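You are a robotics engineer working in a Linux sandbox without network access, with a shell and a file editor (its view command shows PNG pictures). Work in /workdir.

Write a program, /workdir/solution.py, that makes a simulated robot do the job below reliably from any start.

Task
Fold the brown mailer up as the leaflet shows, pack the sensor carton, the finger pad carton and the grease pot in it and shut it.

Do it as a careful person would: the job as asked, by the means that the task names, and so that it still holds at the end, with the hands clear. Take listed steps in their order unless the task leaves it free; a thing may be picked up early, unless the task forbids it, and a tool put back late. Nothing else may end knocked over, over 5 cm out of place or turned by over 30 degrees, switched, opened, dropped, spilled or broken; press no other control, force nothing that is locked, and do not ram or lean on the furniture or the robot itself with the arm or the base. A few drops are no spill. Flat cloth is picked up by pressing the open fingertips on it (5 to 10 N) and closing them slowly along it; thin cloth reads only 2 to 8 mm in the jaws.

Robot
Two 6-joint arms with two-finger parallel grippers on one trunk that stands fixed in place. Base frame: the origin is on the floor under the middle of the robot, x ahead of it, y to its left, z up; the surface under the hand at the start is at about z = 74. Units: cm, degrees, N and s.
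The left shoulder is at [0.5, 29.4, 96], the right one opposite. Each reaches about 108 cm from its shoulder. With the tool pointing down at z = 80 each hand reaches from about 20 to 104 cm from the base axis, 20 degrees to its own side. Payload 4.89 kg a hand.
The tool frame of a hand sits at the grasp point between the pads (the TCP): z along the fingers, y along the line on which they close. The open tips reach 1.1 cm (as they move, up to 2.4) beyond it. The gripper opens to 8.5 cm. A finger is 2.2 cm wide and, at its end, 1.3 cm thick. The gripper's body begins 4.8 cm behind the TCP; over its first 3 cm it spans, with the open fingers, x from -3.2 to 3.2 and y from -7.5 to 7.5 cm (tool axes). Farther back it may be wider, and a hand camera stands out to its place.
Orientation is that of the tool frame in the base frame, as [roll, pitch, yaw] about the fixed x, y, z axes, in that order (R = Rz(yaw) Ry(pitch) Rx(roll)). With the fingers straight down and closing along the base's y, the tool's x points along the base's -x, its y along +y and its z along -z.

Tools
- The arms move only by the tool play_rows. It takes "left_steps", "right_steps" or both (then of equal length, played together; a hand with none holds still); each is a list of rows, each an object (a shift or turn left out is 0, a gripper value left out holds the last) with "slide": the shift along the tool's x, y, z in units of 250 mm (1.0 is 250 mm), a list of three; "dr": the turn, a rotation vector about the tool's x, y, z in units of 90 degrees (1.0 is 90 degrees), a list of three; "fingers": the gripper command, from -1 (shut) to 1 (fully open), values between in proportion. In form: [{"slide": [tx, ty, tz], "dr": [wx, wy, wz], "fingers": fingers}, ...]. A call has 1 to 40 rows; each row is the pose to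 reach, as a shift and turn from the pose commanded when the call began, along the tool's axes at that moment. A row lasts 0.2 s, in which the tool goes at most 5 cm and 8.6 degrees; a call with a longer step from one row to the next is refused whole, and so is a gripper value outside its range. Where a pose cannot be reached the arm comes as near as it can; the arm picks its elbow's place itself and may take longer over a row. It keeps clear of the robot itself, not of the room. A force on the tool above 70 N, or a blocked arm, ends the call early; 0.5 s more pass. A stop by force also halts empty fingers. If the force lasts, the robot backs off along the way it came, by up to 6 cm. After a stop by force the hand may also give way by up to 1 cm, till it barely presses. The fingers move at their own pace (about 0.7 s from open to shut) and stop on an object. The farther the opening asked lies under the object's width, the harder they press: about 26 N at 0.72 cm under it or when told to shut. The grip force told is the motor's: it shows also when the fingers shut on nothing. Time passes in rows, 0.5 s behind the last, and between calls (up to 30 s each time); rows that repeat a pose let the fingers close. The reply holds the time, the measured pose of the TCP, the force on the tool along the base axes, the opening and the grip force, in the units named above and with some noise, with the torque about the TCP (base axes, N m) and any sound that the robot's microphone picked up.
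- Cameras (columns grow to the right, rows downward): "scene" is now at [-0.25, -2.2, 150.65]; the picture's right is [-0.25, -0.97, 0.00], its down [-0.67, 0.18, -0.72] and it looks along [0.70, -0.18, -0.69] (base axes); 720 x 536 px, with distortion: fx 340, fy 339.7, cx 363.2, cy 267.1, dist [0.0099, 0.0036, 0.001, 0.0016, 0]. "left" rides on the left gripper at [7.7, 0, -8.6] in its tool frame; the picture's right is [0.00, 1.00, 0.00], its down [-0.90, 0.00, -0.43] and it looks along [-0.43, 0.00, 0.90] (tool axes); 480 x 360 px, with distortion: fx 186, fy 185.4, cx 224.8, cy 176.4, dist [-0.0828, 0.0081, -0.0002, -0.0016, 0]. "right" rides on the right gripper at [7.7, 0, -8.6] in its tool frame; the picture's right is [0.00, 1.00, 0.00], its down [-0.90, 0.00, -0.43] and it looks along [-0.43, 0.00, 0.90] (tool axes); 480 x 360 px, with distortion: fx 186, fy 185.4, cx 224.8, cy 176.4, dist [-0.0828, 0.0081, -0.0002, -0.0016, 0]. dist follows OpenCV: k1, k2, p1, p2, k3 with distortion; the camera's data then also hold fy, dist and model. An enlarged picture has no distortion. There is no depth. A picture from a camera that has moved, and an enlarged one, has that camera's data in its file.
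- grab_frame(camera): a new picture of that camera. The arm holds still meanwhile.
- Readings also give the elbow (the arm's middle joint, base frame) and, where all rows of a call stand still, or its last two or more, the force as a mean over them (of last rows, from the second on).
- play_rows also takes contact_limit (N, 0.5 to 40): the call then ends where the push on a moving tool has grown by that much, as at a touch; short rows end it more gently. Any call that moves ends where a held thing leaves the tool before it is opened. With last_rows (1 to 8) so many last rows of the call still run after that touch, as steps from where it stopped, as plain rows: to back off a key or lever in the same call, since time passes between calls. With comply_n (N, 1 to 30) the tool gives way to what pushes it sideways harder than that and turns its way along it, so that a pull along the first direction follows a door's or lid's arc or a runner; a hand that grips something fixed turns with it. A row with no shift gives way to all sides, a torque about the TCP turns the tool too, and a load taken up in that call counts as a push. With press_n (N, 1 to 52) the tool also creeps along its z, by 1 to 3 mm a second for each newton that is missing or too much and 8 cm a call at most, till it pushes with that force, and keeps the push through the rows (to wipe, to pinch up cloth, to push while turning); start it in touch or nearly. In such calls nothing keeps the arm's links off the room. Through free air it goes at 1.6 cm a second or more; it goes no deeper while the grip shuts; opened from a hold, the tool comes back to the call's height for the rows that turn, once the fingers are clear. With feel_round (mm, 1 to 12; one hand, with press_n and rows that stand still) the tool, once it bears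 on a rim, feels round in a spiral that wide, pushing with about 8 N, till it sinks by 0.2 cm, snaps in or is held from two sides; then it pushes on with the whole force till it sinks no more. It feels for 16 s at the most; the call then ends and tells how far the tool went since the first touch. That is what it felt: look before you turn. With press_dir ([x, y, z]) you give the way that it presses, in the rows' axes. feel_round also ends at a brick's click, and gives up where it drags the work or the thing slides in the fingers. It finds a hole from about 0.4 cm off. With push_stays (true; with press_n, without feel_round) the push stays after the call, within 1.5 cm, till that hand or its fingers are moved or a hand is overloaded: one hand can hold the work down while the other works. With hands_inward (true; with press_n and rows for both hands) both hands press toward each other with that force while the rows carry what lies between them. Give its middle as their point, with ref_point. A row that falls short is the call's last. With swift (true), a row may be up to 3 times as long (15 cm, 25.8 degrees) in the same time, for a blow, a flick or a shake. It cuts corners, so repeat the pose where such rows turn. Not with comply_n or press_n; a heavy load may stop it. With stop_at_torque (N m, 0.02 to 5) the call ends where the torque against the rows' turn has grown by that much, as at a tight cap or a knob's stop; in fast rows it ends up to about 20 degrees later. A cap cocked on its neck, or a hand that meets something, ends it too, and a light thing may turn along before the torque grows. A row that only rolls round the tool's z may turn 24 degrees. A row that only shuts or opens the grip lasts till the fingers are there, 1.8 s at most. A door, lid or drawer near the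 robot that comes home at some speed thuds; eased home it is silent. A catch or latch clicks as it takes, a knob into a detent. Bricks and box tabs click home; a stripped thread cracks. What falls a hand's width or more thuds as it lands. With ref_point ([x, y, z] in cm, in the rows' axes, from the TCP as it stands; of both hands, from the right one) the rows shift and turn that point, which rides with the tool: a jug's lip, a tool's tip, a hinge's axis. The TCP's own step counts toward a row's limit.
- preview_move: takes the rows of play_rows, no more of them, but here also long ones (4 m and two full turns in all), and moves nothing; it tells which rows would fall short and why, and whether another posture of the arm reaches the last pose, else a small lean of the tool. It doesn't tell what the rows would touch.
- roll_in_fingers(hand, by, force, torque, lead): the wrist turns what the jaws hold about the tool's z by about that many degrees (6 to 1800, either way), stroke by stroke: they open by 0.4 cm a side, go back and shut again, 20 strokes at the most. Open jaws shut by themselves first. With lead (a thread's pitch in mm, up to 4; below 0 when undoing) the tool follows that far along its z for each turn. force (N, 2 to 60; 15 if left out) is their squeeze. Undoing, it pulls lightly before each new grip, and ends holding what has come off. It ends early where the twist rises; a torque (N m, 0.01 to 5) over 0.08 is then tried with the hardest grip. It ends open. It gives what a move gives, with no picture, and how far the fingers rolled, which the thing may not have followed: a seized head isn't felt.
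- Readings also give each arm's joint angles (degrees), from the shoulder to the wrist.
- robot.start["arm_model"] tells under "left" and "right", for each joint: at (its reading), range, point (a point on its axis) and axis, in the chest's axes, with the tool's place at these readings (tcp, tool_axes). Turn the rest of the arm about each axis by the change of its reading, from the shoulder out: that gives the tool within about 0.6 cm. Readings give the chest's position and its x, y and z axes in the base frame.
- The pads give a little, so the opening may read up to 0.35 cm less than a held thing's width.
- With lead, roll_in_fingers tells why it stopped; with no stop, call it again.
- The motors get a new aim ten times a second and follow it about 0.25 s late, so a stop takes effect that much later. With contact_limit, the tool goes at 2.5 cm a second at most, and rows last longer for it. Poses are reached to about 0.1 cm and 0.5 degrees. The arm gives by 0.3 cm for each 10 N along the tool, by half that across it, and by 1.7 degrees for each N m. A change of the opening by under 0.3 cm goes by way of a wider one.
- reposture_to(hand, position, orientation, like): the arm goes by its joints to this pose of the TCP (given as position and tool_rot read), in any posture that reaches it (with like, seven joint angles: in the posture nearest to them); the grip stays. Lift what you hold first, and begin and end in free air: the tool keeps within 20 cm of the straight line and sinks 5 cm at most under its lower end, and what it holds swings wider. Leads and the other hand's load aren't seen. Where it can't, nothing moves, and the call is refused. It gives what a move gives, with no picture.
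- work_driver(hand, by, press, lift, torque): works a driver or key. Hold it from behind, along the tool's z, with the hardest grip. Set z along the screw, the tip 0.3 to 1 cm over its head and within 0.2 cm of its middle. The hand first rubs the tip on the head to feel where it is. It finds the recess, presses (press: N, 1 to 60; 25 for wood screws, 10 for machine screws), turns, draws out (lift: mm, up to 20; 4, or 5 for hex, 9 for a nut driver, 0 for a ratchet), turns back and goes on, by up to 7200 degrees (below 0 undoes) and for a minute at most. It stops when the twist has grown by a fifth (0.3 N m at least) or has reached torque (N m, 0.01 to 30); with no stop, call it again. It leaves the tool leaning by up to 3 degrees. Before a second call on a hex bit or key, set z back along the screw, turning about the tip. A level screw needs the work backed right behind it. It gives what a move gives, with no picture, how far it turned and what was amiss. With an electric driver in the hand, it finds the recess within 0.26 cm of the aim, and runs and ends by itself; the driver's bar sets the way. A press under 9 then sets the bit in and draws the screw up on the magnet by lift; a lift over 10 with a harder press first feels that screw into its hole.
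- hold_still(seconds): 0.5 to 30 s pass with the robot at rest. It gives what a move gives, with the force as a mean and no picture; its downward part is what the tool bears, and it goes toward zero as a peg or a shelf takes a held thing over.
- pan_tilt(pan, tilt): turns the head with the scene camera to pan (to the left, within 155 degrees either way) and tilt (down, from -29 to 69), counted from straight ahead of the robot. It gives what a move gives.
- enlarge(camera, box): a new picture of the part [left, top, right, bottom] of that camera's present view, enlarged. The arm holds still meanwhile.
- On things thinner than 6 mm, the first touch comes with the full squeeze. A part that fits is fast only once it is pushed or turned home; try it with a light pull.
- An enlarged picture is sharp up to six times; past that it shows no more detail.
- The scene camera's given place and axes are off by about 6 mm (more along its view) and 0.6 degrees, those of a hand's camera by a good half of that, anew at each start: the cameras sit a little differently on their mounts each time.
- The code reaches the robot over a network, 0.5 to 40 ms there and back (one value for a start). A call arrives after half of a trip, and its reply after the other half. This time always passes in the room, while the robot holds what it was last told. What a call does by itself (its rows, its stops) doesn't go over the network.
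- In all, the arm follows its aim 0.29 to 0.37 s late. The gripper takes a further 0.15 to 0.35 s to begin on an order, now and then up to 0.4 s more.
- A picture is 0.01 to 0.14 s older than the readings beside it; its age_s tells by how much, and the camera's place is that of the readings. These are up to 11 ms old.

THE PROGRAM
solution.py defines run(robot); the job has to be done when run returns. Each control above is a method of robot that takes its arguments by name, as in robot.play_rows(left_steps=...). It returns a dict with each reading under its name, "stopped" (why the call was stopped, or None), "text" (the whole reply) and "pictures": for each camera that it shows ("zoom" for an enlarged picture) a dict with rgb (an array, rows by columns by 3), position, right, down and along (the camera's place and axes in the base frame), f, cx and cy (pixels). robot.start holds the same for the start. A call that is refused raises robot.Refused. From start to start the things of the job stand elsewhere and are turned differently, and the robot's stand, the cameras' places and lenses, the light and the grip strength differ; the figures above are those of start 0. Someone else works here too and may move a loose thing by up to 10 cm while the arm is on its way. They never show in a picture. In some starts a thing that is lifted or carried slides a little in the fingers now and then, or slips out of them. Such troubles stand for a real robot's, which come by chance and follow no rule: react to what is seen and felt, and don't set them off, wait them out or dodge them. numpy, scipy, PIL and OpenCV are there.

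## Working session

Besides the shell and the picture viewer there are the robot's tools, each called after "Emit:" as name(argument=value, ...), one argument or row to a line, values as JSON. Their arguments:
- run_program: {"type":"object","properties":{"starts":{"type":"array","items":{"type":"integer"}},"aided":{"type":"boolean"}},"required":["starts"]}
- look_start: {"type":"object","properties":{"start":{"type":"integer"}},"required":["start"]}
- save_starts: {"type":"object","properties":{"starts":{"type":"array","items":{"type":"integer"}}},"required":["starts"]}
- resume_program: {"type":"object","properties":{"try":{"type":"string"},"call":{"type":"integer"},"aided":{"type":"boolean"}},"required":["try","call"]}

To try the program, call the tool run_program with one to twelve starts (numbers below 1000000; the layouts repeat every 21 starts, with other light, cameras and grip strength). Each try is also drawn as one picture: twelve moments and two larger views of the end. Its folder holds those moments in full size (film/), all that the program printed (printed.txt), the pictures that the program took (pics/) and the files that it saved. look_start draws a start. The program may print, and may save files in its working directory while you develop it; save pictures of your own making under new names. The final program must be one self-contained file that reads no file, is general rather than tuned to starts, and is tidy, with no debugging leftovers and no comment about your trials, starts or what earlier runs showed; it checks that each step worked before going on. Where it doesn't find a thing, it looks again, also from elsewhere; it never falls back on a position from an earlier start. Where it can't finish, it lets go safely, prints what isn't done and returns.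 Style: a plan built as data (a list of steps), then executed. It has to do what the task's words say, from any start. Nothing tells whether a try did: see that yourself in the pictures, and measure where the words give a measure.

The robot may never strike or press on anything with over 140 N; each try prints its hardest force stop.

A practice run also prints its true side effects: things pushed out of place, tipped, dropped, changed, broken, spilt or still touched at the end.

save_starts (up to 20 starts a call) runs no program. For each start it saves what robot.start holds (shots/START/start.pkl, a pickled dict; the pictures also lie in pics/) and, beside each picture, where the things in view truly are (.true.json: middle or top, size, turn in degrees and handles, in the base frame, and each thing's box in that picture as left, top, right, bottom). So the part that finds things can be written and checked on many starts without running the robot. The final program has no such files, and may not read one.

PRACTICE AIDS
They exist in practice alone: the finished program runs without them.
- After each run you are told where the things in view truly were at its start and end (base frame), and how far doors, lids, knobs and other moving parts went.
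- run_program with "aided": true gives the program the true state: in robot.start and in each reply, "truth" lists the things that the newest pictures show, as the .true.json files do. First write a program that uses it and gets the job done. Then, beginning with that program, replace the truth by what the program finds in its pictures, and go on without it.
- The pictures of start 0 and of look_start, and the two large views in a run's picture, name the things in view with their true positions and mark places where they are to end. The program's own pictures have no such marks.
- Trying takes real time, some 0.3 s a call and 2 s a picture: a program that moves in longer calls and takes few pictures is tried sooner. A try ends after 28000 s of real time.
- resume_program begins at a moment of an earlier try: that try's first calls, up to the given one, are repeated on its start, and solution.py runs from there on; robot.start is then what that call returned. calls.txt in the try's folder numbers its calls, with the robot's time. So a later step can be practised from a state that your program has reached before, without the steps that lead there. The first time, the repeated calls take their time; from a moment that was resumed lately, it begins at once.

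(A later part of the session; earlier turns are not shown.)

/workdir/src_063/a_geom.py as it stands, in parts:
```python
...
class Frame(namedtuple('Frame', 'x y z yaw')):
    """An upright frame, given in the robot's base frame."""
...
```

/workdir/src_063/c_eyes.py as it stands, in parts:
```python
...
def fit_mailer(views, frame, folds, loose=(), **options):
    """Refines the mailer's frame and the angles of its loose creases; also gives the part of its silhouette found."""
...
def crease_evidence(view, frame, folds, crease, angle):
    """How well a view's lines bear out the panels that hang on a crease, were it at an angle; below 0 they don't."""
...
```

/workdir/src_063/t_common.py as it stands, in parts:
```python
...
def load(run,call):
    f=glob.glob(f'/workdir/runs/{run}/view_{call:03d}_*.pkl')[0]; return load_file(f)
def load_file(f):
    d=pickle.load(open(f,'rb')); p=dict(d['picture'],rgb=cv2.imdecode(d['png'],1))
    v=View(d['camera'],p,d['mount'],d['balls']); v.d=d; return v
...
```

Emit:
run_program(
  starts=[408,420,421,422,423,424],
  aided=true,
)

```text
start 408: the program ran to its end; ended at 751 s after 326 calls; force stops 0; side effects: none; picture: runs/064_start408/film.png
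truly, at the start (base frame, cm): brown mailer middle [73.3, -17.4, 74.1], turned 21.0 degrees; sensor carton middle [86.5, 16.3, 75.1], turned 131.0 degrees; brown mailer inside top [73.2, -17.0, 74.2], turned 21.0 degrees; finger pad carton middle [94.0, 11.0, 75.0], turned -41.0 degrees; grease pot middle [58.9, -35.7, 75.2], turned 52.0 degrees; brown mailer left front ear middle [65.8, -28.4, 74.1], turned to -0.0 degrees (shut 90.0, open 0.0); brown mailer tuck flap middle [65.1, 3.6, 74.1], turned to -0.0 degrees (shut 90.0, open 0.0); brown mailer front wall middle [76.1, -24.5, 74.1], turned to 0.0 degrees (shut 90.0, open 0.0); brown mailer left outer wall middle [62.4, -21.6, 74.1], turned to -0.0 degrees (shut 90.0, open 0.0); brown mailer left wall top middle [59.8, -22.7, 74.1], turned to -0.0 degrees (shut 90.0, open 0.0); brown mailer left inner wall middle [57.2, -23.7, 74.1], turned to -0.0 degrees (shut 90.0, open 0.0); brown mailer right lid wing middle [77.2, 0.7, 74.1], turned to 0.0 degrees (shut 90.0, open 0.0); brown mailer lid middle [67.7, -3.2, 74.1], turned to -0.0 degrees (shut 90.0, open 0.0); brown mailer left back ear middle [60.3, -14.4, 74.1], turned to 0.0 degrees (shut 90.0, open 0.0); brown mailer right front ear middle [86.3, -20.4, 74.1], turned to -0.0 degrees (shut 90.0, open 0.0); brown mailer back wall middle [70.5, -10.2, 74.1], turned to -0.0 degrees (shut 90.0, open 0.0)
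truly, at the end (base frame, cm): brown mailer middle [62.7, -17.1, 74.1], turned -102.0 degrees; sensor carton middle [86.5, 16.3, 75.1], turned 131.0 degrees; brown mailer inside top [63.1, -17.2, 74.2], turned -102.0 degrees; finger pad carton middle [84.9, 6.1, 75.0], turned -41.0 degrees; grease pot middle [55.4, -47.2, 75.2], turned 51.0 degrees; brown mailer right lid wing middle [69.4, -28.8, 83.2], turned to 0.0 degrees (shut 90.0, open 0.0); brown mailer right wall top middle [61.0, -25.8, 79.3], turned to 88.6 degrees (shut 90.0, open 0.0); shallow arm cover middle [70.0, 62.9, 76.3], turned -135.0 degrees; brown mailer right front ear middle [58.0, -25.2, 76.6], turned to 89.4 degrees (shut 90.0, open 0.0); brown mailer right outer wall middle [60.9, -26.0, 76.7], turned to 89.4 degrees (shut 90.0, open 0.0); brown mailer right inner wall middle [61.0, -25.5, 76.8], turned to 90.6 degrees (shut 90.0, open 0.0); brown mailer right back ear middle [64.0, -26.4, 76.7], turned to 89.4 degrees (shut 90.0, open 0.0); brown mailer tuck flap middle [75.3, -19.7, 89.0], turned to 21.7 degrees (shut 90.0, open 0.0)
truly, parts that move: brown mailer left front ear turns from 90 (shut) to 0 (open) degrees: -0 at the start, -69.4 to 153.1 on the way, 86.8 at the end; brown mailer tuck flap turns from 90 (shut) to 0 (open) degrees: -0 at the start, -0.5 to 140.6 on the way, 21.7 at the end; brown mailer front wall turns from 90 (shut) to 0 (open) degrees: 0 at the start, 0 to 160.4 on the way, 87.6 at the end; brown mailer left outer wall turns from 90 (shut) to 0 (open) degrees: -0 at the start, -0.3 to 91.2 on the way, 42 at the end; brown mailer left wall top turns from 90 (shut) to 0 (open) degrees: -0 at the start, -0 to 53.9 on the way, 29.5 at the end; brown mailer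 left inner wall turns from 90 (shut) to 0 (open) degrees: -0 at the start, -0.2 to 135.2 on the way, 74 at the end; brown mailer right lid wing turns from 90 (shut) to 0 (open) degrees: 0 at the start, 0 to 0.1 on the way, 0 at the end; brown mailer lid turns from 90 (shut) to 0 (open) degrees: -0 at the start, -74.3 to 8 on the way, -36.9 at the end
The mailer is folded, packed and shut.

start 420: the program ran to its end; ended at 800 s after 332 calls; force stops 0; side effects: none; picture: runs/064_start420/film.png
truly, at the start (base frame, cm): brown mailer middle [76.9, -23.4, 74.1], turned 18.0 degrees; sensor carton middle [96.7, 7.2, 75.1], turned 80.0 degrees; brown mailer inside top [76.8, -23.1, 74.2], turned 18.0 degrees; finger pad carton middle [100.7, -6.7, 75.0], turned -49.0 degrees; grease pot middle [56.5, -39.6, 75.2], turned 38.0 degrees; brown mailer tuck flap middle [69.9, -2.0, 74.1], turned to -0.0 degrees (shut 90.0, open 0.0); brown mailer left front ear middle [68.7, -34.0, 74.1], turned to -0.0 degrees (shut 90.0, open 0.0); brown mailer left inner wall middle [60.4, -28.8, 74.1], turned to -0.0 degrees (shut 90.0, open 0.0); brown mailer left wall top middle [63.1, -27.9, 74.1], turned to -0.0 degrees (shut 90.0, open 0.0); brown mailer left outer wall middle [65.8, -27.0, 74.1], turned to -0.0 degrees (shut 90.0, open 0.0); brown mailer lid middle [72.2, -8.9, 74.1], turned to -0.0 degrees (shut 90.0, open 0.0); brown mailer front wall middle [79.2, -30.7, 74.1], turned to 0.0 degrees (shut 90.0, open 0.0); brown mailer right lid wing middle [81.8, -5.6, 74.1], turned to 0.0 degrees (shut 90.0, open 0.0); brown mailer left lid wing middle [62.5, -11.9, 74.1], turned to 0.0 degrees (shut 90.0, open 0.0); masking tape middle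 [81.5, -69.8, 75.2], turned -135.0 degrees; brown mailer left back ear middle [64.1, -19.7, 74.1], turned to 0.0 degrees (shut 90.0, open 0.0)
truly, at the end (base frame, cm): brown mailer middle [64.4, -22.6, 74.1], turned -105.0 degrees; sensor carton middle [86.4, 9.1, 75.1], turned 66.0 degrees; brown mailer inside top [64.8, -22.7, 74.2], turned -105.0 degrees; finger pad carton middle [84.8, -3.6, 75.0], turned -49.0 degrees; grease pot middle [62.7, -57.4, 75.2], turned 39.0 degrees; brown mailer right wall top middle [62.2, -31.2, 79.3], turned to 89.4 degrees (shut 90.0, open 0.0); brown mailer right lid wing middle [70.6, -34.8, 83.1], turned to 0.0 degrees (shut 90.0, open 0.0); brown mailer right front ear middle [59.1, -30.4, 76.8], turned to 89.4 degrees (shut 90.0, open 0.0); brown mailer right outer wall middle [62.1, -31.5, 76.7], turned to 89.4 degrees (shut 90.0, open 0.0); brown mailer right inner wall middle [62.3, -31.0, 76.8], turned to 89.8 degrees (shut 90.0, open 0.0); brown mailer right back ear middle [65.3, -32.0, 76.8], turned to 89.4 degrees (shut 90.0, open 0.0); shallow arm cover middle [73.5, 59.4, 76.3], turned -135.0 degrees; brown mailer tuck flap middle [77.0, -26.0, 88.9], turned to 20.6 degrees (shut 90.0, open 0.0); brown mailer front wall middle [59.2, -21.3, 76.7], turned to 83.8 degrees (shut 90.0, open 0.0); brown mailer lid middle [73.1, -24.9, 83.0], turned to -34.9 degrees (shut 90.0, open 0.0); brown mailer back wall middle [69.7, -24.0, 76.7], turned to 83.8 degrees (shut 90.0, open 0.0)
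truly, parts that move: brown mailer tuck flap turns from 90 (shut) to 0 (open) degrees: -0 at the start, -2.9 to 139.2 on the way, 20.6 at the end; brown mailer left front ear turns from 90 (shut) to 0 (open) degrees: -0 at the start, -58.1 to 160.2 on the way, 88.8 at the end; brown mailer left inner wall turns from 90 (shut) to 0 (open) degrees: -0 at the start, -0.2 to 131.7 on the way, 74.7 at the end; brown mailer left wall top turns from 90 (shut) to 0 (open) degrees: -0 at the start, -2.4 to 54.2 on the way, 29.4 at the end; brown mailer left outer wall turns from 90 (shut) to 0 (open) degrees: -0 at the start, -0.2 to 93.4 on the way, 43.4 at the end; brown mailer lid turns from 90 (shut) to 0 (open) degrees: -0 at the start, -69.9 to 9 on the way, -34.9 at the end; brown mailer front wall turns from 90 (shut) to 0 (open) degrees: 0 at the start, 0 to 157.2 on the way, 83.8 at the end; brown mailer right lid wing turns from 90 (shut) to 0 (open) degrees: 0 at the start, 0 to 0 on the way, 0 at the end
The mailer is folded, packed and shut.

start 421: the program ran to its end; ended at 992 s after 433 calls; force stops 0; side effects: none; picture: runs/064_start421/film.png
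truly, at the start (base frame, cm): brown mailer middle [79.1, -15.7, 74.1], turned -148.0 degrees; sensor carton middle [98.4, -2.7, 75.1], turned -44.0 degrees; brown mailer inside top [79.3, -16.1, 74.2], turned -148.0 degrees; finger pad carton middle [104.3, -12.3, 75.0], turned -82.0 degrees; grease pot middle [59.4, -43.9, 75.2], turned -5.0 degrees; brown mailer right inner wall middle [64.4, -24.9, 74.1], turned to -0.0 degrees (shut 90.0, open 0.0); brown mailer right wall top middle [66.7, -23.4, 74.1], turned to -0.0 degrees (shut 90.0, open 0.0); brown mailer right back ear middle [73.7, -28.0, 74.1], turned to 0.0 degrees (shut 90.0, open 0.0); brown mailer right lid wing middle [78.6, -34.2, 74.1], turned to 0.0 degrees (shut 90.0, open 0.0); brown mailer right outer wall middle [69.1, -21.9, 74.1], turned to -0.0 degrees (shut 90.0, open 0.0); brown mailer front wall middle [75.0, -9.2, 74.1], turned to 0.0 degrees (shut 90.0, open 0.0); brown mailer left front ear middle [84.5, -3.5, 74.1], turned to -0.0 degrees (shut 90.0, open 0.0); brown mailer right front ear middle [65.7, -15.2, 74.1], turned to -0.0 degrees (shut 90.0, open 0.0); brown mailer back wall middle [83.2, -22.3, 74.1], turned to -0.0 degrees (shut 90.0, open 0.0); brown mailer lid middle [87.2, -28.7, 74.1], turned to -0.0 degrees (shut 90.0, open 0.0)
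truly, at the end (base frame, cm): brown mailer middle [66.9, -23.5, 74.1], turned -104.0 degrees; sensor carton middle [75.6, -50.9, 75.1], turned -45.0 degrees; brown mailer inside top [67.2, -23.6, 74.2], turned -104.0 degrees; finger pad carton middle [81.3, -60.0, 75.0], turned -82.0 degrees; grease pot middle [56.0, -53.0, 75.2], turned -4.0 degrees; brown mailer right inner wall middle [62.5, -40.2, 74.3], turned to 0.3 degrees (shut 90.0, open 0.0); brown mailer right lid wing middle [72.7, -35.5, 83.3], turned to 0.1 degrees (shut 90.0, open 0.0); brown mailer right front ear middle [61.6, -31.7, 76.6], turned to 79.1 degrees (shut 90.0, open 0.0); brown mailer right wall top middle [63.2, -37.6, 74.2], turned to 0.7 degrees (shut 90.0, open 0.0); brown mailer right outer wall middle [63.9, -34.8, 74.1], turned to 0.9 degrees (shut 90.0, open 0.0); brown mailer right back ear middle [67.6, -32.8, 76.6], turned to 89.2 degrees (shut 90.0, open 0.0); shallow arm cover middle [73.5, 52.3, 76.3], turned -135.0 degrees; brown mailer front wall middle [61.8, -22.2, 76.7], turned to 87.4 degrees (shut 90.0, open 0.0); brown mailer tuck flap middle [78.9, -26.6, 89.1], turned to 21.7 degrees (shut 90.0, open 0.0); brown mailer lid middle [75.1, -25.6, 83.1], turned to -36.9 degrees (shut 90.0, open 0.0); brown mailer back wall middle [71.9, -24.8, 76.7], turned to 87.2 degrees (shut 90.0, open 0.0)
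truly, parts that move: brown mailer right inner wall turns from 90 (shut) to 0 (open) degrees: -0 at the start, -0.2 to 0.6 on the way, 0.3 at the end; brown mailer right wall top turns from 90 (shut) to 0 (open) degrees: -0 at the start, -0 to 2.9 on the way, 0.7 at the end; brown mailer right back ear turns from 90 (shut) to 0 (open) degrees: 0 at the start, -41.2 to 154.8 on the way, 89.2 at the end; brown mailer right lid wing turns from 90 (shut) to 0 (open) degrees: 0 at the start, 0 to 0.1 on the way, 0.1 at the end; brown mailer right outer wall turns from 90 (shut) to 0 (open) degrees: -0 at the start, -0.3 to 1.8 on the way, 0.9 at the end; brown mailer front wall turns from 90 (shut) to 0 (open) degrees: 0 at the start, 0 to 158.3 on the way, 87.4 at the end; brown mailer left front ear turns from 90 (shut) to 0 (open) degrees: -0 at the start, -62.3 to 155.6 on the way, 87.9 at the end; brown mailer right front ear turns from 90 (shut) to 0 (open) degrees: -0 at the start, -62.3 to 159.9 on the way, 79.1 at the end
Trying to lock the left side wall: the left outer wall is not seen where it should stand.
Trying to lock the left side wall: the side wall's tab does not hold.
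Trying to lock the left side wall: the left outer wall is not seen where it should stand.
Trying to lock the left side wall: the left outer wall is not seen where it should stand.
Not done: lock the left side wall; raise and crease the right side wall; lock the right side wall; see that both side walls hold; pack the sensor carton at the right end; pack the finger pad carton at the left end; pack the grease pot between them; draw the items together; fold the lid's wings and tuck flap; shut the lid; square the front wall

start 422: the program ran to its end; ended at 695 s after 284 calls; force stops 0; side effects: none; picture: runs/064_start422/film.png
truly, at the start (base frame, cm): brown mailer middle [55.7, 56.0, 74.1], turned -136.0 degrees; sensor carton middle [47.3, 74.8, 75.1], turned 6.0 degrees; brown mailer inside top [55.9, 55.7, 74.2], turned -136.0 degrees; finger pad carton middle [59.7, 80.1, 75.0], turned 99.0 degrees; grease pot middle [47.0, 13.1, 75.2], turned -55.0 degrees; brown mailer right inner wall middle [43.1, 44.1, 74.1], turned to -0.0 degrees (shut 90.0, open 0.0); brown mailer right wall top middle [45.1, 46.0, 74.1], turned to -0.0 degrees (shut 90.0, open 0.0); brown mailer right outer wall middle [47.2, 48.0, 74.1], turned to -0.0 degrees (shut 90.0, open 0.0); brown mailer right front ear middle [42.5, 53.9, 74.1], turned to -0.0 degrees (shut 90.0, open 0.0); brown mailer right back ear middle [52.8, 43.0, 74.1], turned to 0.0 degrees (shut 90.0, open 0.0); brown mailer right lid wing middle [58.9, 37.8, 74.1], turned to 0.0 degrees (shut 90.0, open 0.0); brown mailer front wall middle [50.4, 61.6, 74.1], turned to 0.0 degrees (shut 90.0, open 0.0); brown mailer back wall middle [61.0, 50.4, 74.1], turned to -0.0 degrees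 (shut 90.0, open 0.0); brown mailer lid middle [66.2, 45.0, 74.1], turned to -0.0 degrees (shut 90.0, open 0.0); brown mailer left front ear middle [58.5, 69.1, 74.1], turned to -0.0 degrees (shut 90.0, open 0.0); brown mailer left outer wall middle [64.1, 64.1, 74.1], turned to -0.0 degrees (shut 90.0, open 0.0)
truly, at the end (base frame, cm): brown mailer middle [53.3, 24.5, 74.1], turned -75.0 degrees; brown mailer inside top [53.7, 24.6, 74.2], turned -75.0 degrees; finger pad carton middle [59.7, 80.1, 75.0], turned 99.0 degrees; grease pot middle [78.8, 7.5, 75.2], turned -55.0 degrees; brown mailer left lid wing middle [59.2, 36.6, 83.2], turned to 0.0 degrees (shut 90.0, open 0.0); brown mailer left inner wall middle [50.4, 35.2, 79.3], turned to 76.8 degrees (shut 90.0, open 0.0); brown mailer left wall top middle [49.9, 37.1, 77.8], turned to 29.5 degrees (shut 90.0, open 0.0); brown mailer left outer wall middle [50.4, 35.2, 75.8], turned to 41.2 degrees (shut 90.0, open 0.0); brown mailer left back ear middle [53.9, 33.9, 76.7], turned to 88.4 degrees (shut 90.0, open 0.0); brown mailer tuck flap middle [65.6, 27.8, 89.0], turned to 21.0 degrees (shut 90.0, open 0.0); brown mailer left front ear middle [48.0, 32.3, 76.7], turned to 89.7 degrees (shut 90.0, open 0.0); brown mailer lid middle [61.7, 26.8, 83.1], turned to -36.5 degrees (shut 90.0, open 0.0); brown mailer back wall middle [58.4, 25.9, 76.7], turned to 85.8 degrees (shut 90.0, open 0.0); brown mailer front wall middle [48.2, 23.1, 76.7], turned to 85.8 degrees (shut 90.0, open 0.0); brown mailer right lid wing middle [64.5, 17.0, 83.2], turned to 0.0 degrees (shut 90.0, open 0.0); brown mailer right wall top middle [55.6, 15.9, 79.3], turned to 88.9 degrees (shut 90.0, open 0.0)
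truly, parts that move: brown mailer right inner wall turns from 90 (shut) to 0 (open) degrees: -0 at the start, -53.3 to 106.6 on the way, 90.3 at the end; brown mailer right wall top turns from 90 (shut) to 0 (open) degrees: -0 at the start, -0 to 106.3 on the way, 88.9 at the end; brown mailer right outer wall turns from 90 (shut) to 0 (open) degrees: -0 at the start, -0.3 to 90.3 on the way, 89.4 at the end; brown mailer right front ear turns from 90 (shut) to 0 (open) degrees: -0 at the start, -51.6 to 159.1 on the way, 89.4 at the end; brown mailer right back ear turns from 90 (shut) to 0 (open) degrees: 0 at the start, -74.2 to 154.4 on the way, 89.4 at the end; brown mailer right lid wing turns from 90 (shut) to 0 (open) degrees: 0 at the start, 0 to 0.1 on the way, 0 at the end; brown mailer front wall turns from 90 (shut) to 0 (open) degrees: 0 at the start, 0 to 155.4 on the way, 85.8 at the end; brown mailer back wall turns from 90 (shut) to 0 (open) degrees: -0 at the start, -0 to 161.9 on the way, 85.8 at the end
The mailer is folded, packed and shut.

start 423: the program ran to its end; ended at 794 s after 309 calls; force stops 0; side effects: none; picture: runs/064_start423/film.png
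truly, at the start (base frame, cm): brown mailer middle [81.5, -19.0, 74.1], turned 43.0 degrees; sensor carton middle [86.6, 11.0, 75.1], turned 0.0 degrees; brown mailer inside top [81.2, -18.7, 74.2], turned 43.0 degrees; finger pad carton middle [91.8, 2.5, 75.0], turned -129.0 degrees; grease pot middle [47.0, -21.2, 75.2], turned 103.0 degrees; brown mailer left inner wall middle [68.9, -30.8, 74.1], turned to -0.0 degrees (shut 90.0, open 0.0); brown mailer left back ear middle [68.2, -21.0, 74.1], turned to 0.0 degrees (shut 90.0, open 0.0); brown mailer left wall top middle [70.9, -28.9, 74.1], turned to -0.0 degrees (shut 90.0, open 0.0); brown mailer left lid wing middle [63.5, -14.7, 74.1], turned to 0.0 degrees (shut 90.0, open 0.0); brown mailer left outer wall middle [72.9, -27.0, 74.1], turned to -0.0 degrees (shut 90.0, open 0.0); brown mailer tuck flap middle [66.0, -2.5, 74.1], turned to -0.0 degrees (shut 90.0, open 0.0); brown mailer right lid wing middle [78.3, -0.8, 74.1], turned to 0.0 degrees (shut 90.0, open 0.0); brown mailer left front ear middle [78.6, -32.0, 74.1], turned to -0.0 degrees (shut 90.0, open 0.0); brown mailer back wall middle [76.2, -13.4, 74.1], turned to -0.0 degrees (shut 90.0, open 0.0); brown mailer lid middle [71.0, -7.8, 74.1], turned to -0.0 degrees (shut 90.0, open 0.0); brown mailer right back ear middle [84.3, -5.9, 74.1], turned to 0.0 degrees (shut 90.0, open 0.0)
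truly, at the end (base frame, cm): brown mailer middle [62.7, -17.5, 74.1], turned -103.0 degrees; sensor carton middle [86.6, 11.0, 75.1], turned 0.0 degrees; brown mailer inside top [63.1, -17.6, 74.2], turned -103.0 degrees; finger pad carton middle [90.0, 21.3, 75.0], turned -129.0 degrees; grease pot middle [65.7, -60.4, 75.2], turned 104.0 degrees; brown mailer right lid wing middle [69.0, -29.4, 83.2], turned to 0.0 degrees (shut 90.0, open 0.0); brown mailer right wall top middle [60.7, -26.2, 79.3], turned to 89.6 degrees (shut 90.0, open 0.0); brown mailer right front ear middle [57.7, -25.5, 76.7], turned to 89.4 degrees (shut 90.0, open 0.0); shallow arm cover middle [70.0, 62.9, 76.3], turned -135.0 degrees; brown mailer right outer wall middle [60.7, -26.4, 76.7], turned to 89.4 degrees (shut 90.0, open 0.0); brown mailer right inner wall middle [60.8, -25.9, 76.8], turned to 89.6 degrees (shut 90.0, open 0.0); brown mailer right back ear middle [63.7, -26.8, 76.7], turned to 89.4 degrees (shut 90.0, open 0.0); brown mailer tuck flap middle [75.1, -20.3, 89.0], turned to 20.3 degrees (shut 90.0, open 0.0); brown mailer lid middle [71.2, -19.5, 83.1], turned to -36.7 degrees (shut 90.0, open 0.0)
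truly, parts that move: brown mailer left inner wall turns from 90 (shut) to 0 (open) degrees: -0 at the start, -0.6 to 137 on the way, 75.1 at the end; brown mailer left back ear turns from 90 (shut) to 0 (open) degrees: 0 at the start, -73 to 148 on the way, 85.6 at the end; brown mailer left wall top turns from 90 (shut) to 0 (open) degrees: -0 at the start, -0.1 to 53.8 on the way, 29.2 at the end; brown mailer left lid wing turns from 90 (shut) to 0 (open) degrees: 0 at the start, 0 to 0.2 on the way, 0.1 at the end; brown mailer left outer wall turns from 90 (shut) to 0 (open) degrees: -0 at the start, -0.3 to 91.5 on the way, 43.6 at the end; brown mailer tuck flap turns from 90 (shut) to 0 (open) degrees: -0 at the start, -4 to 139.3 on the way, 20.3 at the end; brown mailer right lid wing turns from 90 (shut) to 0 (open) degrees: 0 at the start, 0 to 0.1 on the way, 0 at the end; brown mailer left front ear turns from 90 (shut) to 0 (open) degrees: -0 at the start, -65.3 to 160.5 on the way, 88 at the end
The mailer is folded, packed and shut.

start 424: the program ran to its end; ended at 824 s after 340 calls; force stops 0; side effects: none; picture: runs/064_start424/film.png
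truly, at the start (base frame, cm): brown mailer middle [80.6, -10.5, 74.1], turned 150.0 degrees; sensor carton middle [88.0, 6.4, 75.1], turned 83.0 degrees; brown mailer inside top [80.4, -10.8, 74.2], turned 150.0 degrees; finger pad carton middle [105.9, 10.9, 75.0], turned -135.0 degrees; grease pot middle [69.5, -39.4, 75.2], turned 157.0 degrees; brown mailer tuck flap middle [69.5, -30.1, 74.1], turned to -0.0 degrees (shut 90.0, open 0.0); brown mailer lid middle [73.1, -23.8, 74.1], turned to -0.0 degrees (shut 90.0, open 0.0); brown mailer left lid wing middle [81.8, -28.9, 74.1], turned to 0.0 degrees (shut 90.0, open 0.0); brown mailer right lid wing middle [64.1, -18.9, 74.1], turned to 0.0 degrees (shut 90.0, open 0.0); masking tape middle [85.1, -59.2, 75.2], turned -135.0 degrees; brown mailer back wall middle [76.8, -17.2, 74.1], turned to -0.0 degrees (shut 90.0, open 0.0); brown mailer left back ear middle [86.5, -22.5, 74.1], turned to 0.0 degrees (shut 90.0, open 0.0); brown mailer right back ear middle [67.3, -11.6, 74.1], turned to 0.0 degrees (shut 90.0, open 0.0); brown mailer right front ear middle [74.7, 1.5, 74.1], turned to -0.0 degrees (shut 90.0, open 0.0); brown mailer right inner wall middle [65.6, -2.0, 74.1], turned to -0.0 degrees (shut 90.0, open 0.0); brown mailer right wall top middle [68.0, -3.3, 74.1], turned to -0.0 degrees (shut 90.0, open 0.0)
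truly, at the end (base frame, cm): brown mailer middle [62.1, -16.4, 74.1], turned -103.0 degrees; sensor carton middle [88.0, 6.4, 75.1], turned 83.0 degrees; brown mailer inside top [62.5, -16.5, 74.2], turned -103.0 degrees; finger pad carton middle [89.4, 16.1, 75.0], turned -135.0 degrees; grease pot middle [69.4, -50.2, 75.2], turned 156.0 degrees; brown mailer right lid wing middle [68.2, -28.2, 83.4], turned to 0.0 degrees (shut 90.0, open 0.0); brown mailer right wall top middle [60.2, -25.0, 79.3], turned to 88.7 degrees (shut 90.0, open 0.0); brown mailer right front ear middle [57.2, -24.3, 76.7], turned to 89.4 degrees (shut 90.0, open 0.0); brown mailer right outer wall middle [60.1, -25.2, 76.7], turned to 89.4 degrees (shut 90.0, open 0.0); brown mailer right inner wall middle [60.2, -24.7, 76.8], turned to 90.5 degrees (shut 90.0, open 0.0); brown mailer right back ear middle [63.1, -25.7, 76.7], turned to 89.4 degrees (shut 90.0, open 0.0); brown mailer tuck flap middle [74.1, -19.1, 89.4], turned to 19.4 degrees (shut 90.0, open 0.0); brown mailer lid middle [70.4, -18.2, 83.2], turned to -34.1 degrees (shut 90.0, open 0.0)
truly, parts that move: brown mailer tuck flap turns from 90 (shut) to 0 (open) degrees: -0 at the start, -2 to 138.8 on the way, 19.4 at the end; brown mailer lid turns from 90 (shut) to 0 (open) degrees: -0 at the start, -67.7 to 7.9 on the way, -34.1 at the end; brown mailer left lid wing turns from 90 (shut) to 0 (open) degrees: 0 at the start, 0 to 0.1 on the way, 0 at the end; brown mailer right lid wing turns from 90 (shut) to 0 (open) degrees: 0 at the start, 0 to 0 on the way, 0 at the end; brown mailer back wall turns from 90 (shut) to 0 (open) degrees: -0 at the start, -0 to 156.5 on the way, 86.5 at the end; brown mailer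 left back ear turns from 90 (shut) to 0 (open) degrees: 0 at the start, -55.9 to 157.4 on the way, 91.1 at the end; brown mailer right back ear turns from 90 (shut) to 0 (open) degrees: 0 at the start, -29.8 to 151.9 on the way, 89.4 at the end; brown mailer right front ear turns from 90 (shut) to 0 (open) degrees: -0 at the start, -58.3 to 157.5 on the way, 89.4 at the end
Trying to lock the left side wall: the left outer wall is not seen where it should stand.
The mailer is folded, packed and shut.
```

```bash
cd /workdir; for s in 408 420 423; do ./sec 064_start$s 8 10 120 | cut -c1-3300; echo; done
```

```text
169 held 0.95 0.40 rF[-2 1 42]| feel 0.08/-0 -0.01/-1 -0.02/2| bite 10.0|176 42 -0.10 1.7 LIW=32 LWT=14| bite 6.4|180 42 -0.10 2.0 lF[-2 -0 0] LIW=29 LOW=6| bite 13.7|184 42 -0.10 1.4|189 50 LIW=35|191 pinched lF[9 0 -1] lo0.18 LIW=44|193 up lF[1 -1 -7] LIW=17 LOW=85 LWT=1|195 pinched lF[6 2 -4] lo0.18 LIW=49 LOW=46 LWT=10|196 compressed|198 off lF[0 -0 -0] LIW=26 LWT=1|201 held 0.94 0.41 rF[-1 2 22]|203 V lF[-2 1 1] LBE=96 LFE=105 LIW=56 LOW=91 LWT=16|204 stage o4.27 LBE=91 LFE=91 LIW=82|205 stage o4.01 LIW=102|206 stage o3.60 lF[1 0 0] LIW=126 LOW=89 LWT=13|207 stage o3.22 LIW=135|208 stage o2.27 rF[0 -1 22] lF[4 -0 -5] LWT=25|#209 stop: row 6 (left hand): the held thing left the tool; the commanded p|210 shut o0.60 lF[2 -1 -1] LIW=127 LWT=52|211 down o0.60 rF[-3 1 21] lF[-1 -5 10]|213 open lF[1 0 -1] LBE=87 LFE=88 LIW=74 LOW=52 LWT=28|#214 stop: row 5 (left hand): the held thing left the tool; the commanded p|216 top lF[-0 -3 13] LIW=92 LOW=36 LWT=30|218 held 0.95 0.75 rF[1 2 21]|220 V lF[0 1 -2] LIW=74 LOW=85 LWT=28|221 stage o4.04|222 stage o3.34 LBE=90 LIW=89 LWT=32|223 stage o2.62 LIW=106 LOW=88 LWT=36|224 stage o2.29 lF[-0 -0 1] LIW=115|225 stage o1.96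 LIW=121 LWT=41|226 shut o0.69 lF[-2 -0 -4] LIW=126 LWT=53|227 down o0.64 lF[-3 -3 14]|229 open lF[0 -1 -0] LBE=88 LIW=74 LOW=52 LWT=29|#231 stop: row 6 (left hand): the held thing left the tool; the commanded p|232 top lF[0 0 11] LIW=89 LOW=37 LWT=34|234 held 0.95 0.75|236 V rF[0 -2 22] lF[0 -0 -0] LIW=74 LOW=82 LWT=29|237 stage o3.95|238 stage o3.28 LIW=90 LOW=85 LWT=34|239 stage o2.93 LIW=105 LWT=38|240 stage o2.14 LIW=117 LOW=89 LWT=41|241 stage o2.03 LIW=122|242 shut o0.59 rF[-2 -1 21] lF[4 -1 -6] LIW=126 LWT=53|243 down o0.68 lF[-2 -6 10]|245 open lF[-0 -0 0] LIW=74 LOW=52 LWT=30|247 top lF[1 -4 14] LIW=89 LOW=41 LWT=33|#249 stop: row 4 (left hand): the held thing left the tool; the commanded p|252 found 0.71 rF[0 0 0] lF[1 -1 -0] LIW=74 LWT=30 e[-0.25 -0.01 -0.7]|253 found 0.64 94 e[-0.08 -0.04 -0.6]| ex left outer wall 35 4.1/4.6|

182 held 0.92 0.16 rF[-2 -2 43] FW=84| feel 0.04/0 -0.02/1 -0.00/2| bite 12.1|189 42 0.05 1.7 LIW=35 LWT=14| bite 9.7|193 42 0.05 1.8 rF[1 -1 43] LIW=30 LOW=8 LWT=10| bite 9.7|197 42 0.05 0.7|202 50|204 pinched lF[14 -1 0] lo0.20 LIW=43|206 up lF[-0 -1 -9] LIW=17 LOW=85 LWT=1|208 pinched rF[-1 1 41] lF[7 -1 -5] lo0.20 LIW=48 LOW=48 LWT=10|209 compressed|211 off lF[-1 0 1] LIW=25 LWT=1|214 held 0.94 0.25 rF[-1 2 21]|216 V LIW=75 LOW=86 LWT=6|217 stage o4.29 LIW=89 LOW=90 LWT=9|218 stage o3.99 LIW=106|219 stage o5.23 LIW=110 LOW=81 LWT=1|220 stage o5.18 lF[2 -2 8] LIW=118 LWT=-2|221 stage o5.12 lF[13 -2 9]|222 shut o5.09 rF[-11 -0 22] lF[14 -1 -2] LFE=90 LIW=114 LOW=79 LWT=3 e[-0.66 0.19 0.3]|224 JAM left rF[-7 0 21] lF[0 -0 0] LIW=67 LOW=50 RFE=90|227 held 0.93 0.03 rF[0 1 22]|229 V LBE=92 LIW=72 LOW=91|230 stage o4.03 LBE=109 LFE=111 LIW=90|#231 stop: row 4 (left hand): the held thing left the tool; the commanded p|232 stage o3.38 lF[-4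 -2 2] BW=80 FW=82 LIW=109 LOW=93 LWT=6 e[-0.46 0.18 -0.2]|233 stage o3.17 lF[-1 -5 17] LBE=104 LFE=107 LIW=117 LWT=3|234 stage o2.35 lF[-6 1 6] LBE=90 LFE=90 LIW=132 LOW=90 LWT=17|235 stage o2.16 LIW=128 LWT=30|236 shut o0.84 rF[3 -2 23] lF[-6 2 -5] LIW=126 LWT=50|237 down o0.84 rF[3 2 22] lF[-7 -0 4]|239 open lF[-0 -0 0] LIW=75 LOW=53 LWT=27|#240 stop: row 5 (left hand): the held thing left the tool; the commanded p|242 top lF[2 -4 16] LIW=91 LOW=43|245 held 0.94 0.17 rF[-0 -0 21]|247 V lF[-1 1 -0] LIW=75 LOW=90|248 stage o4.05 LFE=93|249 stage o3.16 LBE=96 LFE=97 LIW=90 LWT=30|#250 stop: row 4 (left hand): the held thing left the tool; the commanded p|251 stage o2.68 LBE=90 LFE=93 LIW=106 LWT=35|#252 stop: row 3 (left hand): the held thing left the tool; the commanded p|253 stage o2.30 lF[-3 -1 1] LIW=116|254 stage o1.98 LFE=90 LIW=122 LWT=38|255 shut o0.67 rF[5 -1 20] lF[-4 -0 -5] LIW=126 LWT=54 e[-0.20 0.24 -0.7]|256 down o0.67 rF[6 2 22] lF[-6 -4 13]|258 open lF[1 -0 -0] LBE=87 LIW=75 LOW=53 LWT=30|260 top lF[0 -3 14] LIW=89 LOW=40|264 found 0.64 rF[1 -0 -0] lF[1 -0 -0] LIW=75 LOW=43 e[-0.34 0.23 -0.8]|266 found 0.59 92 e[-0.19 0.19 -0.7]| ex left outer wall 35 3.8/4.3|

166 held 0.93 0.28 rF[-3 -2 42]| feel -0.00/-0 0.06/0 -0.00/1| bite 9.1|173 42 -0.14 8.4 lF[-7 0 5] LIW=36 LWT=9|177 50 lF[-1 1 -0] LIW=30 LOW=8|179 pinched lF[13 -0 1] lo0.20 LIW=44 LWT=12|181 up rF[-2 1 42] lF[-1 -2 -5] LBE=88 LIW=18 LOW=85 LWT=1|183 pinched lF[2 1 -2] lo0.20 LBE=86 LIW=49 LOW=45 LWT=12|184 compressed|186 off lF[-0 1 -0] LIW=26 LWT=1|189 held 0.95 0.37 rF[0 1 22]|191 V LBE=99 LFE=106 LIW=56 LOW=92 LWT=14|192 stage o4.31 LBE=92 LFE=94 LIW=82|193 stage o4.02 LIW=104 LWT=11|194 stage o3.65 LBE=89 LFE=91 LIW=128 LOW=89|195 stage o3.26 LIW=137|196 stage o2.26 lF[3 0 -2] LIW=134 LWT=24|197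 shut o0.58 rF[-2 -2 22] lF[2 0 -8] LIW=127 LWT=52|198 down o0.58 rF[-2 -1 20] lF[-2 -2 8]|200 open lF[0 -1 -1] LBE=86 LIW=75 LOW=52 LWT=28|#201 stop: row 5 (left hand): the held thing left the tool; the commanded p|203 top rF[1 -1 21] lF[0 -2 11] LIW=92 LOW=38|205 held 0.95 0.58 LBE=88|207 V lF[-1 0 0] LIW=75 LOW=85|208 stage o4.00|209 stage o3.34 rF[-1 0 23] LIW=88 LOW=87 LWT=32|210 stage o2.56 LIW=106 LWT=37|211 stage o2.18 LIW=115 LWT=39|212 stage o1.97 LIW=122|213 shut o0.62 lF[1 -0 -8] LIW=127 LOW=90 LWT=53|214 down o0.62 lF[-1 -1 6]|216 open rF[-2 -1 22] lF[-0 -0 0] LBE=86 LIW=75 LOW=52 LWT=29|218 top lF[2 -4 14] LBE=89 LIW=90 LOW=43|220 held 0.95 0.55|222 V lF[0 -1 1] LIW=75 LOW=86|223 stage o4.06|224 stage o3.37 rF[-1 1 21] LIW=86 LWT=32|225 stage o2.68 LIW=103 LOW=89 LWT=37|226 stage o2.19 LIW=113 LWT=40|227 stage o2.01 LIW=120|228 shut o0.62 rF[2 -0 23] lF[-0 1 -4] LIW=127 LWT=52|229 down o0.62 rF[0 2 21] lF[-4 -4 16]|231 open lF[0 -1 -1] LBE=86 LIW=75 LOW=52 LWT=29|233 top lF[1 -2 12] LIW=90 LOW=42|237 found 0.72 rF[-0 -0 -1] lF[-0 0 -1] LFE=88 LIW=75 RFE=92 e[-0.30 0.23 -0.4]|238 found 0.72 93 e[-0.13 0.20 -0.4]| ex left outer wall 35 4.1/4.3|
```

```bash
cd /workdir; for s in 408 420 422 423 424; do ./sec 064_start$s 10 11 150 | cut -c1-1100; echo; done
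```

```text
258 held 0.80 0.23 lF[0 -0 42] LBE=91| feel 0.04/0 -0.01/0 0.03/1| bite 11.7|265 42 -0.10 5.4 rF[4 1 3] RIW=32 RWT=13|269 50 rF[2 -1 1] ROW=4|271 pinched rF[-14 1 -1] ro0.28 RIW=24 ROW=9 RWT=33|273 up rF[0 -0 -11] RIW=5 ROW=88 RWT=10|275 pinched rF[-8 -2 -9] ro0.24 RIW=20 ROW=51 RWT=34| push 0.00/-7 0.00/0 0.00/7 0.01/8 0.06/14 0.11/19 0.15/24 0.24/31 0.33/34 0.37/37 0.43/39 0.47/41|287 stiff rF[23 -7 35] lF[-2 3 40] RIW=-21 ROW=56 RWT=73 e[-0.20 0.17 0.6]|290 pinched rF[-5 0 -0] lF[-3 0 43] ro0.20 RIW=15 ROW=48 RWT=42| push 0.00/-1 0.00/2 0.00/4 0.00/11 0.06/14 0.20/18 0.31/19 0.40/25 0.48/28 0.53/33 0.61/36 0.64/38 0.68/43|304 compressed rF[25 -5 32] lF[-7 2 41] RIW=-76 ROW=52 RWT=133 e[-0.41 0.19 0.8]|306 off rF[-1 1 -1] lF[-4 -2 42] RIW=-33 RWT=78|

271 held 0.86 0.13 lF[1 -3 41]| feel 0.05/-0 0.02/-0 0.03/-0 -0.00/1| bite 10.1|279 42 -0.30 1.1 lF[0 0 41] RIW=33 RWT=15| bite 9.2|283 42 -0.30 0.9 RIW=29 ROW=8 RWT=11| bite 11.1|287 42 -0.30 0.9|292 50|294 pinched rF[-11 2 -0] ro0.22 RIW=38 RWT=17 e[-0.35 0.36 0.5]|296 up rF[0 -0 -11] lF[-2 -0 43] RBE=89 RIW=12 ROW=87 RWT=3|298 pinched rF[-7 -0 -7] lF[0 0 41] ro0.22 RBE=86 RIW=39 ROW=50 RWT=16| push 0.00/-2 0.00/2 0.00/7 0.02/13 0.05/17 0.33/17 0.47/18 0.60/20|307 compressed rF[12 -4 15] RIW=-44 RWT=102|309 off rF[0 0 1] lF[-2 1 41] RFE=92 RIW=-16 RWT=58|

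220 held 0.92 0.13 lF[0 1 43]| feel 0.05/-1 0.10/0 -0.00/-1| bite 11.2|227 42 0.04 1.1 lF[-0 1 40] RIW=33 RWT=14| bite 7.6|231 42 0.04 1.4 ROW=5| bite 6.9|235 42 0.04 1.3|240 50 RWT=11|242 pinched rF[-11 1 -0] ro0.23 RIW=36 ROW=11 RWT=18|244 up rF[1 -1 -10] lF[-0 -0 45] RIW=13 ROW=87 RWT=3|246 pinched rF[-7 -2 -6] lF[2 1 39] ro0.22 RIW=34 ROW=52 RWT=20| push 0.00/-4 0.00/1 0.00/6 0.02/11 0.06/13 0.09/18 0.20/18 0.40/17 0.51/23 0.58/25 0.67/29 0.71/33 0.80/35|260 compressed rF[19 -5 28] lF[-4 2 41] RIW=-53 ROW=55 RWT=106 e[-0.33 0.24 0.9]|262 off rF[-1 -0 -0] RIW=-21 RWT=61|

243 held 0.92 0.18 lF[0 -1 42]| feel -0.00/0 0.05/0 0.06/-0| bite 11.3|250 42 -0.12 8.2 rF[7 -1 5] RIW=35 RWT=11|254 50 rF[1 -0 0] ROW=3|256 pinched rF[-16 0 0] lF[3 1 42] ro0.27 RIW=21 ROW=10 RWT=35|258 up rF[1 -0 -10] lF[0 1 42] RBE=89 RIW=5 ROW=87 RWT=11|260 pinched rF[-10 0 -10] lF[1 -1 41] ro0.26 RBE=86 RIW=21 ROW=50 RWT=34| push 0.00/-10 0.00/-3 0.00/3 0.00/9 0.07/12 0.13/19 0.17/21 0.20/28 0.24/31 0.31/38 0.35/40|271 stiff rF[24 -7 33] lF[-2 2 40] RIW=-9 ROW=56 RWT=62|274 pinched rF[-5 -0 -1] lF[1 0 43] ro0.19 RIW=21 ROW=49 RWT=36| push 0.00/-1 0.00/3 0.00/8 0.06/12 0.14/16 0.28/18 0.42/20 0.50/23 0.56/29 0.61/31 0.69/35 0.77/39|287 compressed rF[23 -6 30] lF[-5 1 41] RIW=-75 RWT=134 e[-0.41 0.34 0.9]|289 off rF[0 -1 0] lF[-6 1 43] RFE=95 RIW=-33 RWT=78|

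291 held 0.91 0.24 lF[3 -0 41] LBE=91| feel 0.13/0 -0.01/1 -0.01/1| bite 11.4|298 42 -0.12 2.2 rF[3 0 0] lF[1 -1 41] RIW=34 RWT=14|302 50 RIW=31 ROW=3 RWT=11|304 pinched rF[-15 -2 -0] lF[1 2 42] ro0.21 RIW=45 ROW=8|306 up rF[-0 -1 -2] RIW=18 ROW=86 RWT=1|308 pinched rF[-6 -4 -5] ro0.21 RIW=51 ROW=44 RWT=10| push 0.00/-1 0.00/5 0.02/10 0.07/18 0.25/18 0.64/17|315 compressed rF[10 -3 9] lF[-1 0 43] RIW=-37 ROW=40 RWT=104 e[-0.26 0.08 0.5]|317 off rF[1 0 0] RIW=-5 RWT=59|
```

```bash
cd /workdir; grep -n "def crease_evidence" -A26 src/c_eyes.py; cat > src/t43.py <<'EOF'
from multiprocessing import Pool
def one(f):
    d=pickle.load(open(f,'rb'))
    if d['camera']!='scene' or 'lock' not in d['step'] or not d['frame']: return None
    name='left' if 'left' in d['step'] else 'right'
    t=d['truth'].get(f'{name} outer wall')
    if not t or d['folds'].get(f'{name} outer wall',0)<80: return None
    v=load_file(f)
    if np.linalg.norm(v.d['balls'][:,:2]-d['frame'][:2],axis=1).min()<9: return None
    frame,folds,sup=fit_mailer([v],Frame(*d['frame']),d['folds'])
    out=[]
    for top,inner in ((48,64),(30,74)):
        fo={**folds,f'{name} wall top':top,f'{name} inner wall':inner}
        out+=[crease_evidence(v,frame,fo,f'{name} outer wall',a) for a in (36,41,46,51,56)]
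    return f[14:],name,t['now'],sup,out,crease_evidence(v,frame,folds,f'{name} outer wall',90)
fs=sorted(f for r in ('05[3-9]','06[0-24]') for f in glob.glob(f'/workdir/runs/{r}_*/view_*_scene.pkl'))
with Pool(8) as p: R=[r for r in p.map(one,fs,20) if r]
pickle.dump(R,open('/tmp/sprung.pkl','wb'))
np.set_printoptions(precision=1,suppress=True,linewidth=200)
L=[r for r in R if r[2]>80]; S=[r for r in R if r[2]<=80]
A=np.array([r[4] for r in L]); print(len(L),'locked: max',A.max(0),'p99',np.percentile(A,99,axis=0),'mean',A.mean(0))
for r in sorted(L,key=lambda r:-max(r[4]))[:10]: print(r[0],r[1],r[2],round(r[3],2),np.array(r[4]),round(r[5],1))
print('sprung')
for r in S: print(r[0],r[1],r[2],round(r[3],2),np.array(r[4]),round(r[5],1))
EOF
nproc; time ./ot t43.py
```

```text
185:def crease_evidence(view, frame, folds, crease, angle):
186-    """How well a view's lines bear out the panels that hang on a crease, were it at an angle; below 0 they don't."""
187-    faces, swung = ([frame.point(face) for face in mailer_faces({**folds, crease: angle + more})] for more in (0, 10))
188-    points = np.vstack(faces)
189-    swing = np.linalg.norm(np.vstack(swung) - points, axis=1)
190-    own = (swing > .15) & (KDTree(points[swing < 1e-6]).query(points)[0] > .45)
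191-    if not own.any():
192-        return 0.
193-    along = np.vstack([view.project(np.roll(face, -1, 0)) - view.project(np.roll(face, 1, 0)) for face in faces])[own]
194-    points, lengths = points[own], np.linalg.norm(along, axis=1) + 1e-6
195-    normals, scale = along[:, ::-1] * (1, -1) / lengths[:, None], view.scale(points)
196-    probes = view.project(points)[:, None] + normals[:, None] * np.outer(scale, np.linspace(-.25, .25, 5))[..., None]
197-    across = sum(sample(slopes, probes) * normals[:, [i]] for i, slopes in enumerate(view.slopes))
198-    weights = lengths / scale * (sample(view.clear, probes).min(1) > .5) * view.unhidden(points, faces)
199-    return weights @ (np.tanh(abs(across).max(1) * scale / .3) - .4) / math.sqrt(weights.sum() + 4)
200-
201-
202-def footprint(frame, folds):
203-    """The map of the table's plane under the mailer."""
204-    return painted(GRID.shape, [((frame.point(face)[:, :2] - GRID[0, 0]) / CELL)[:, ::-1]
205-                                for face in mailer_faces(folds)]) > 0
206-
207-
208-def distance_to(cells):
209-    return ndimage.distance_transform_edt(~cells) * CELL
210-
211-
2
235 locked: max [1.3 1.4 0.9 0.9 0.7 0.9 1.5 1.5 0.9 0.9] p99 [1.1 1.2 0.9 0.8 0.5 0.8 1.2 1.1 0.9 0.8] mean [-0.2  0.1  0.  -0.2 -0.6 -1.  -0.1  0.1  0.2  0. ]
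053_start203/view_274_scene.pkl right 89.4 0.8 [ 1.3  1.4  0.2 -0.2 -0.5  0.9  1.5  1.5  0.3 -0. ] 3.9
058_start266/view_239_scene.pkl right 89.4 0.72 [ 1.3  1.4  0.7 -0.5 -0.7  0.8  1.4  1.4  0.1 -0.1] 3.7
059_start287/view_280_scene.pkl right 89.4 0.7 [ 1.1  1.2  0.4 -0.6 -0.9  0.8  1.2  1.1  0.3 -0.3] 3.6
057_start245/view_234_scene.pkl right 89.4 0.71 [ 1.   0.9 -0.1 -0.5 -0.6  0.7  1.1  0.8  0.  -0. ] 3.6
053_start200/view_283_scene.pkl right 89.4 0.85 [ 0.9  0.9  0.  -0.1 -0.6  0.1  0.9  1.1  0.3 -0.2] 3.6
060_start299/view_271_scene.pkl right 89.4 0.78 [ 1.   1.   0.7  0.3 -1.2  0.5  1.1  1.   0.6 -0.3] 3.3
057_start254/view_244_scene.pkl right 89.4 0.68 [ 0.9  1.   0.4 -0.1 -0.1  0.5  1.1  0.9  0.6  0.3] 3.6
054_start224/view_238_scene.pkl right 89.4 0.73 [ 0.8  1.   0.4 -0.5 -0.5  0.2  0.9  0.9  0.1 -0.2] 3.6
058_start260/view_267_scene.pkl right 89.4 0.78 [ 0.7  1.   0.9  0.4 -0.3  0.2  0.8  1.   0.9  0.3] 3.8
058_start268/view_293_scene.pkl right 89.4 0.77 [ 0.7  0.9  0.7 -0.  -0.8  0.3  0.9  1.   0.8  0. ] 3.5
sprung
064_start408/view_252_scene.pkl left 41.8 0.71 [4.6 4.3 2.2 1.5 0.6 4.8 4.9 3.  2.1 1.5] 3.4
064_start408/view_253_scene.pkl left 41.8 0.7 [4.6 4.  2.  1.5 0.7 4.8 4.8 2.8 2.  1.6] 3.4
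064_start420/view_264_scene.pkl left 43.2 0.64 [4.2 4.2 2.1 1.3 0.  3.3 4.7 3.1 2.1 1.5] 3.6
064_start420/view_265_scene.pkl left 43.2 0.62 [4.4 4.3 2.  1.3 0.2 3.4 4.7 3.3 2.2 1.6] 3.6
064_start420/view_266_scene.pkl left 43.2 0.58 [ 4.2  4.2  2.5  0.9 -0.   3.5  4.4  3.9  1.9  1.1] 3.5
064_start421/view_245_scene.pkl left 41.6 0.57 [4.8 4.6 2.5 1.3 0.6 3.6 4.8 4.4 2.2 1.5] 3.3
064_start421/view_246_scene.pkl left 41.6 0.57 [4.6 4.6 3.9 1.5 0.3 3.5 4.7 4.6 2.5 1. ] 3.3
064_start421/view_247_scene.pkl left 41.6 0.57 [4.8 4.6 2.5 1.2 0.6 3.6 4.8 4.4 2.2 1.6] 3.3
064_start421/view_248_scene.pkl left 41.6 0.57 [4.6 4.6 3.7 1.2 0.3 3.6 4.6 4.6 2.4 1. ] 3.3
064_start421/view_252_scene.pkl left 41.6 0.61 [4.8 4.5 2.  1.  0.3 3.7 4.8 3.3 1.9 1.3] 3.3
064_start421/view_309_scene.pkl left 45.9 0.61 [3.4 4.7 4.7 2.5 1.  0.7 3.7 4.8 4.4 2.1] 1.3
064_start421/view_313_scene.pkl left 45.9 0.62 [3.5 4.8 4.7 1.8 0.7 3.1 3.7 4.7 2.6 1.7] 1.5
064_start421/view_366_scene.pkl left 41.7 0.65 [4.8 4.6 2.2 1.2 0.6 3.7 4.8 3.1 2.1 1.4] 3.3
064_start421/view_367_scene.pkl left 41.7 0.62 [4.7 4.8 2.6 1.6 0.7 3.7 4.8 4.5 2.4 1.8] 3.3
064_start421/view_368_scene.pkl left 41.7 0.64 [4.5 4.5 4.1 1.5 0.3 3.2 4.6 4.6 2.6 1.1] 3.3
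064_start421/view_372_scene.pkl left 41.7 0.62 [4.8 4.7 2.3 1.2 0.3 3.6 4.8 3.5 2.  1.5] 3.3
064_start421/view_429_scene.pkl left 41.1 0.66 [4.8 4.4 2.2 1.2 0.5 3.9 4.8 2.9 2.  1.3] 3.3
064_start421/view_430_scene.pkl left 41.1 0.68 [4.8 4.3 2.1 1.1 0.5 4.  4.8 3.  2.  1.3] 3.3
064_start422/view_214_scene.pkl left 41.0 0.65 [4.9 2.7 2.  1.5 1.1 4.9 4.1 2.6 2.  1.6] 4.2
064_start422/view_215_scene.pkl left 41.0 0.66 [4.9 2.6 2.  1.5 1.  4.9 4.2 2.6 2.1 1.6] 4.2
064_start423/view_237_scene.pkl left 43.5 0.72 [4.6 4.5 2.1 1.6 0.6 3.5 4.8 3.7 2.1 1.7] 3.4
064_start423/view_238_scene.pkl left 43.5 0.72 [4.6 4.5 2.1 1.4 0.4 3.4 4.8 3.6 2.1 1.6] 3.4
064_start424/view_224_scene.pkl left 41.7 0.75 [4.8 4.6 2.5 1.7 0.7 3.8 4.9 3.6 2.4 2. ] 3.6
064_start424/view_225_scene.pkl left 41.7 0.74 [4.8 4.6 2.5 1.8 0.6 3.9 4.9 3.8 2.4 1.9] 3.6
064_start424/view_229_scene.pkl left 41.7 0.72 [4.8 4.8 3.3 1.9 0.7 3.5 4.9 4.9 2.6 2.1] 3.6
064_start424/view_285_scene.pkl left 40.9 0.85 [4.9 4.8 3.  2.2 1.3 3.9 4.9 4.8 2.6 2.2] 3.6
064_start424/view_286_scene.pkl left 40.9 0.84 [4.9 4.8 3.  2.1 1.2 3.9 4.9 4.8 2.6 2.2] 3.6
real	1m56.989s
user	3m42.302s
sys	0m3.869s
```

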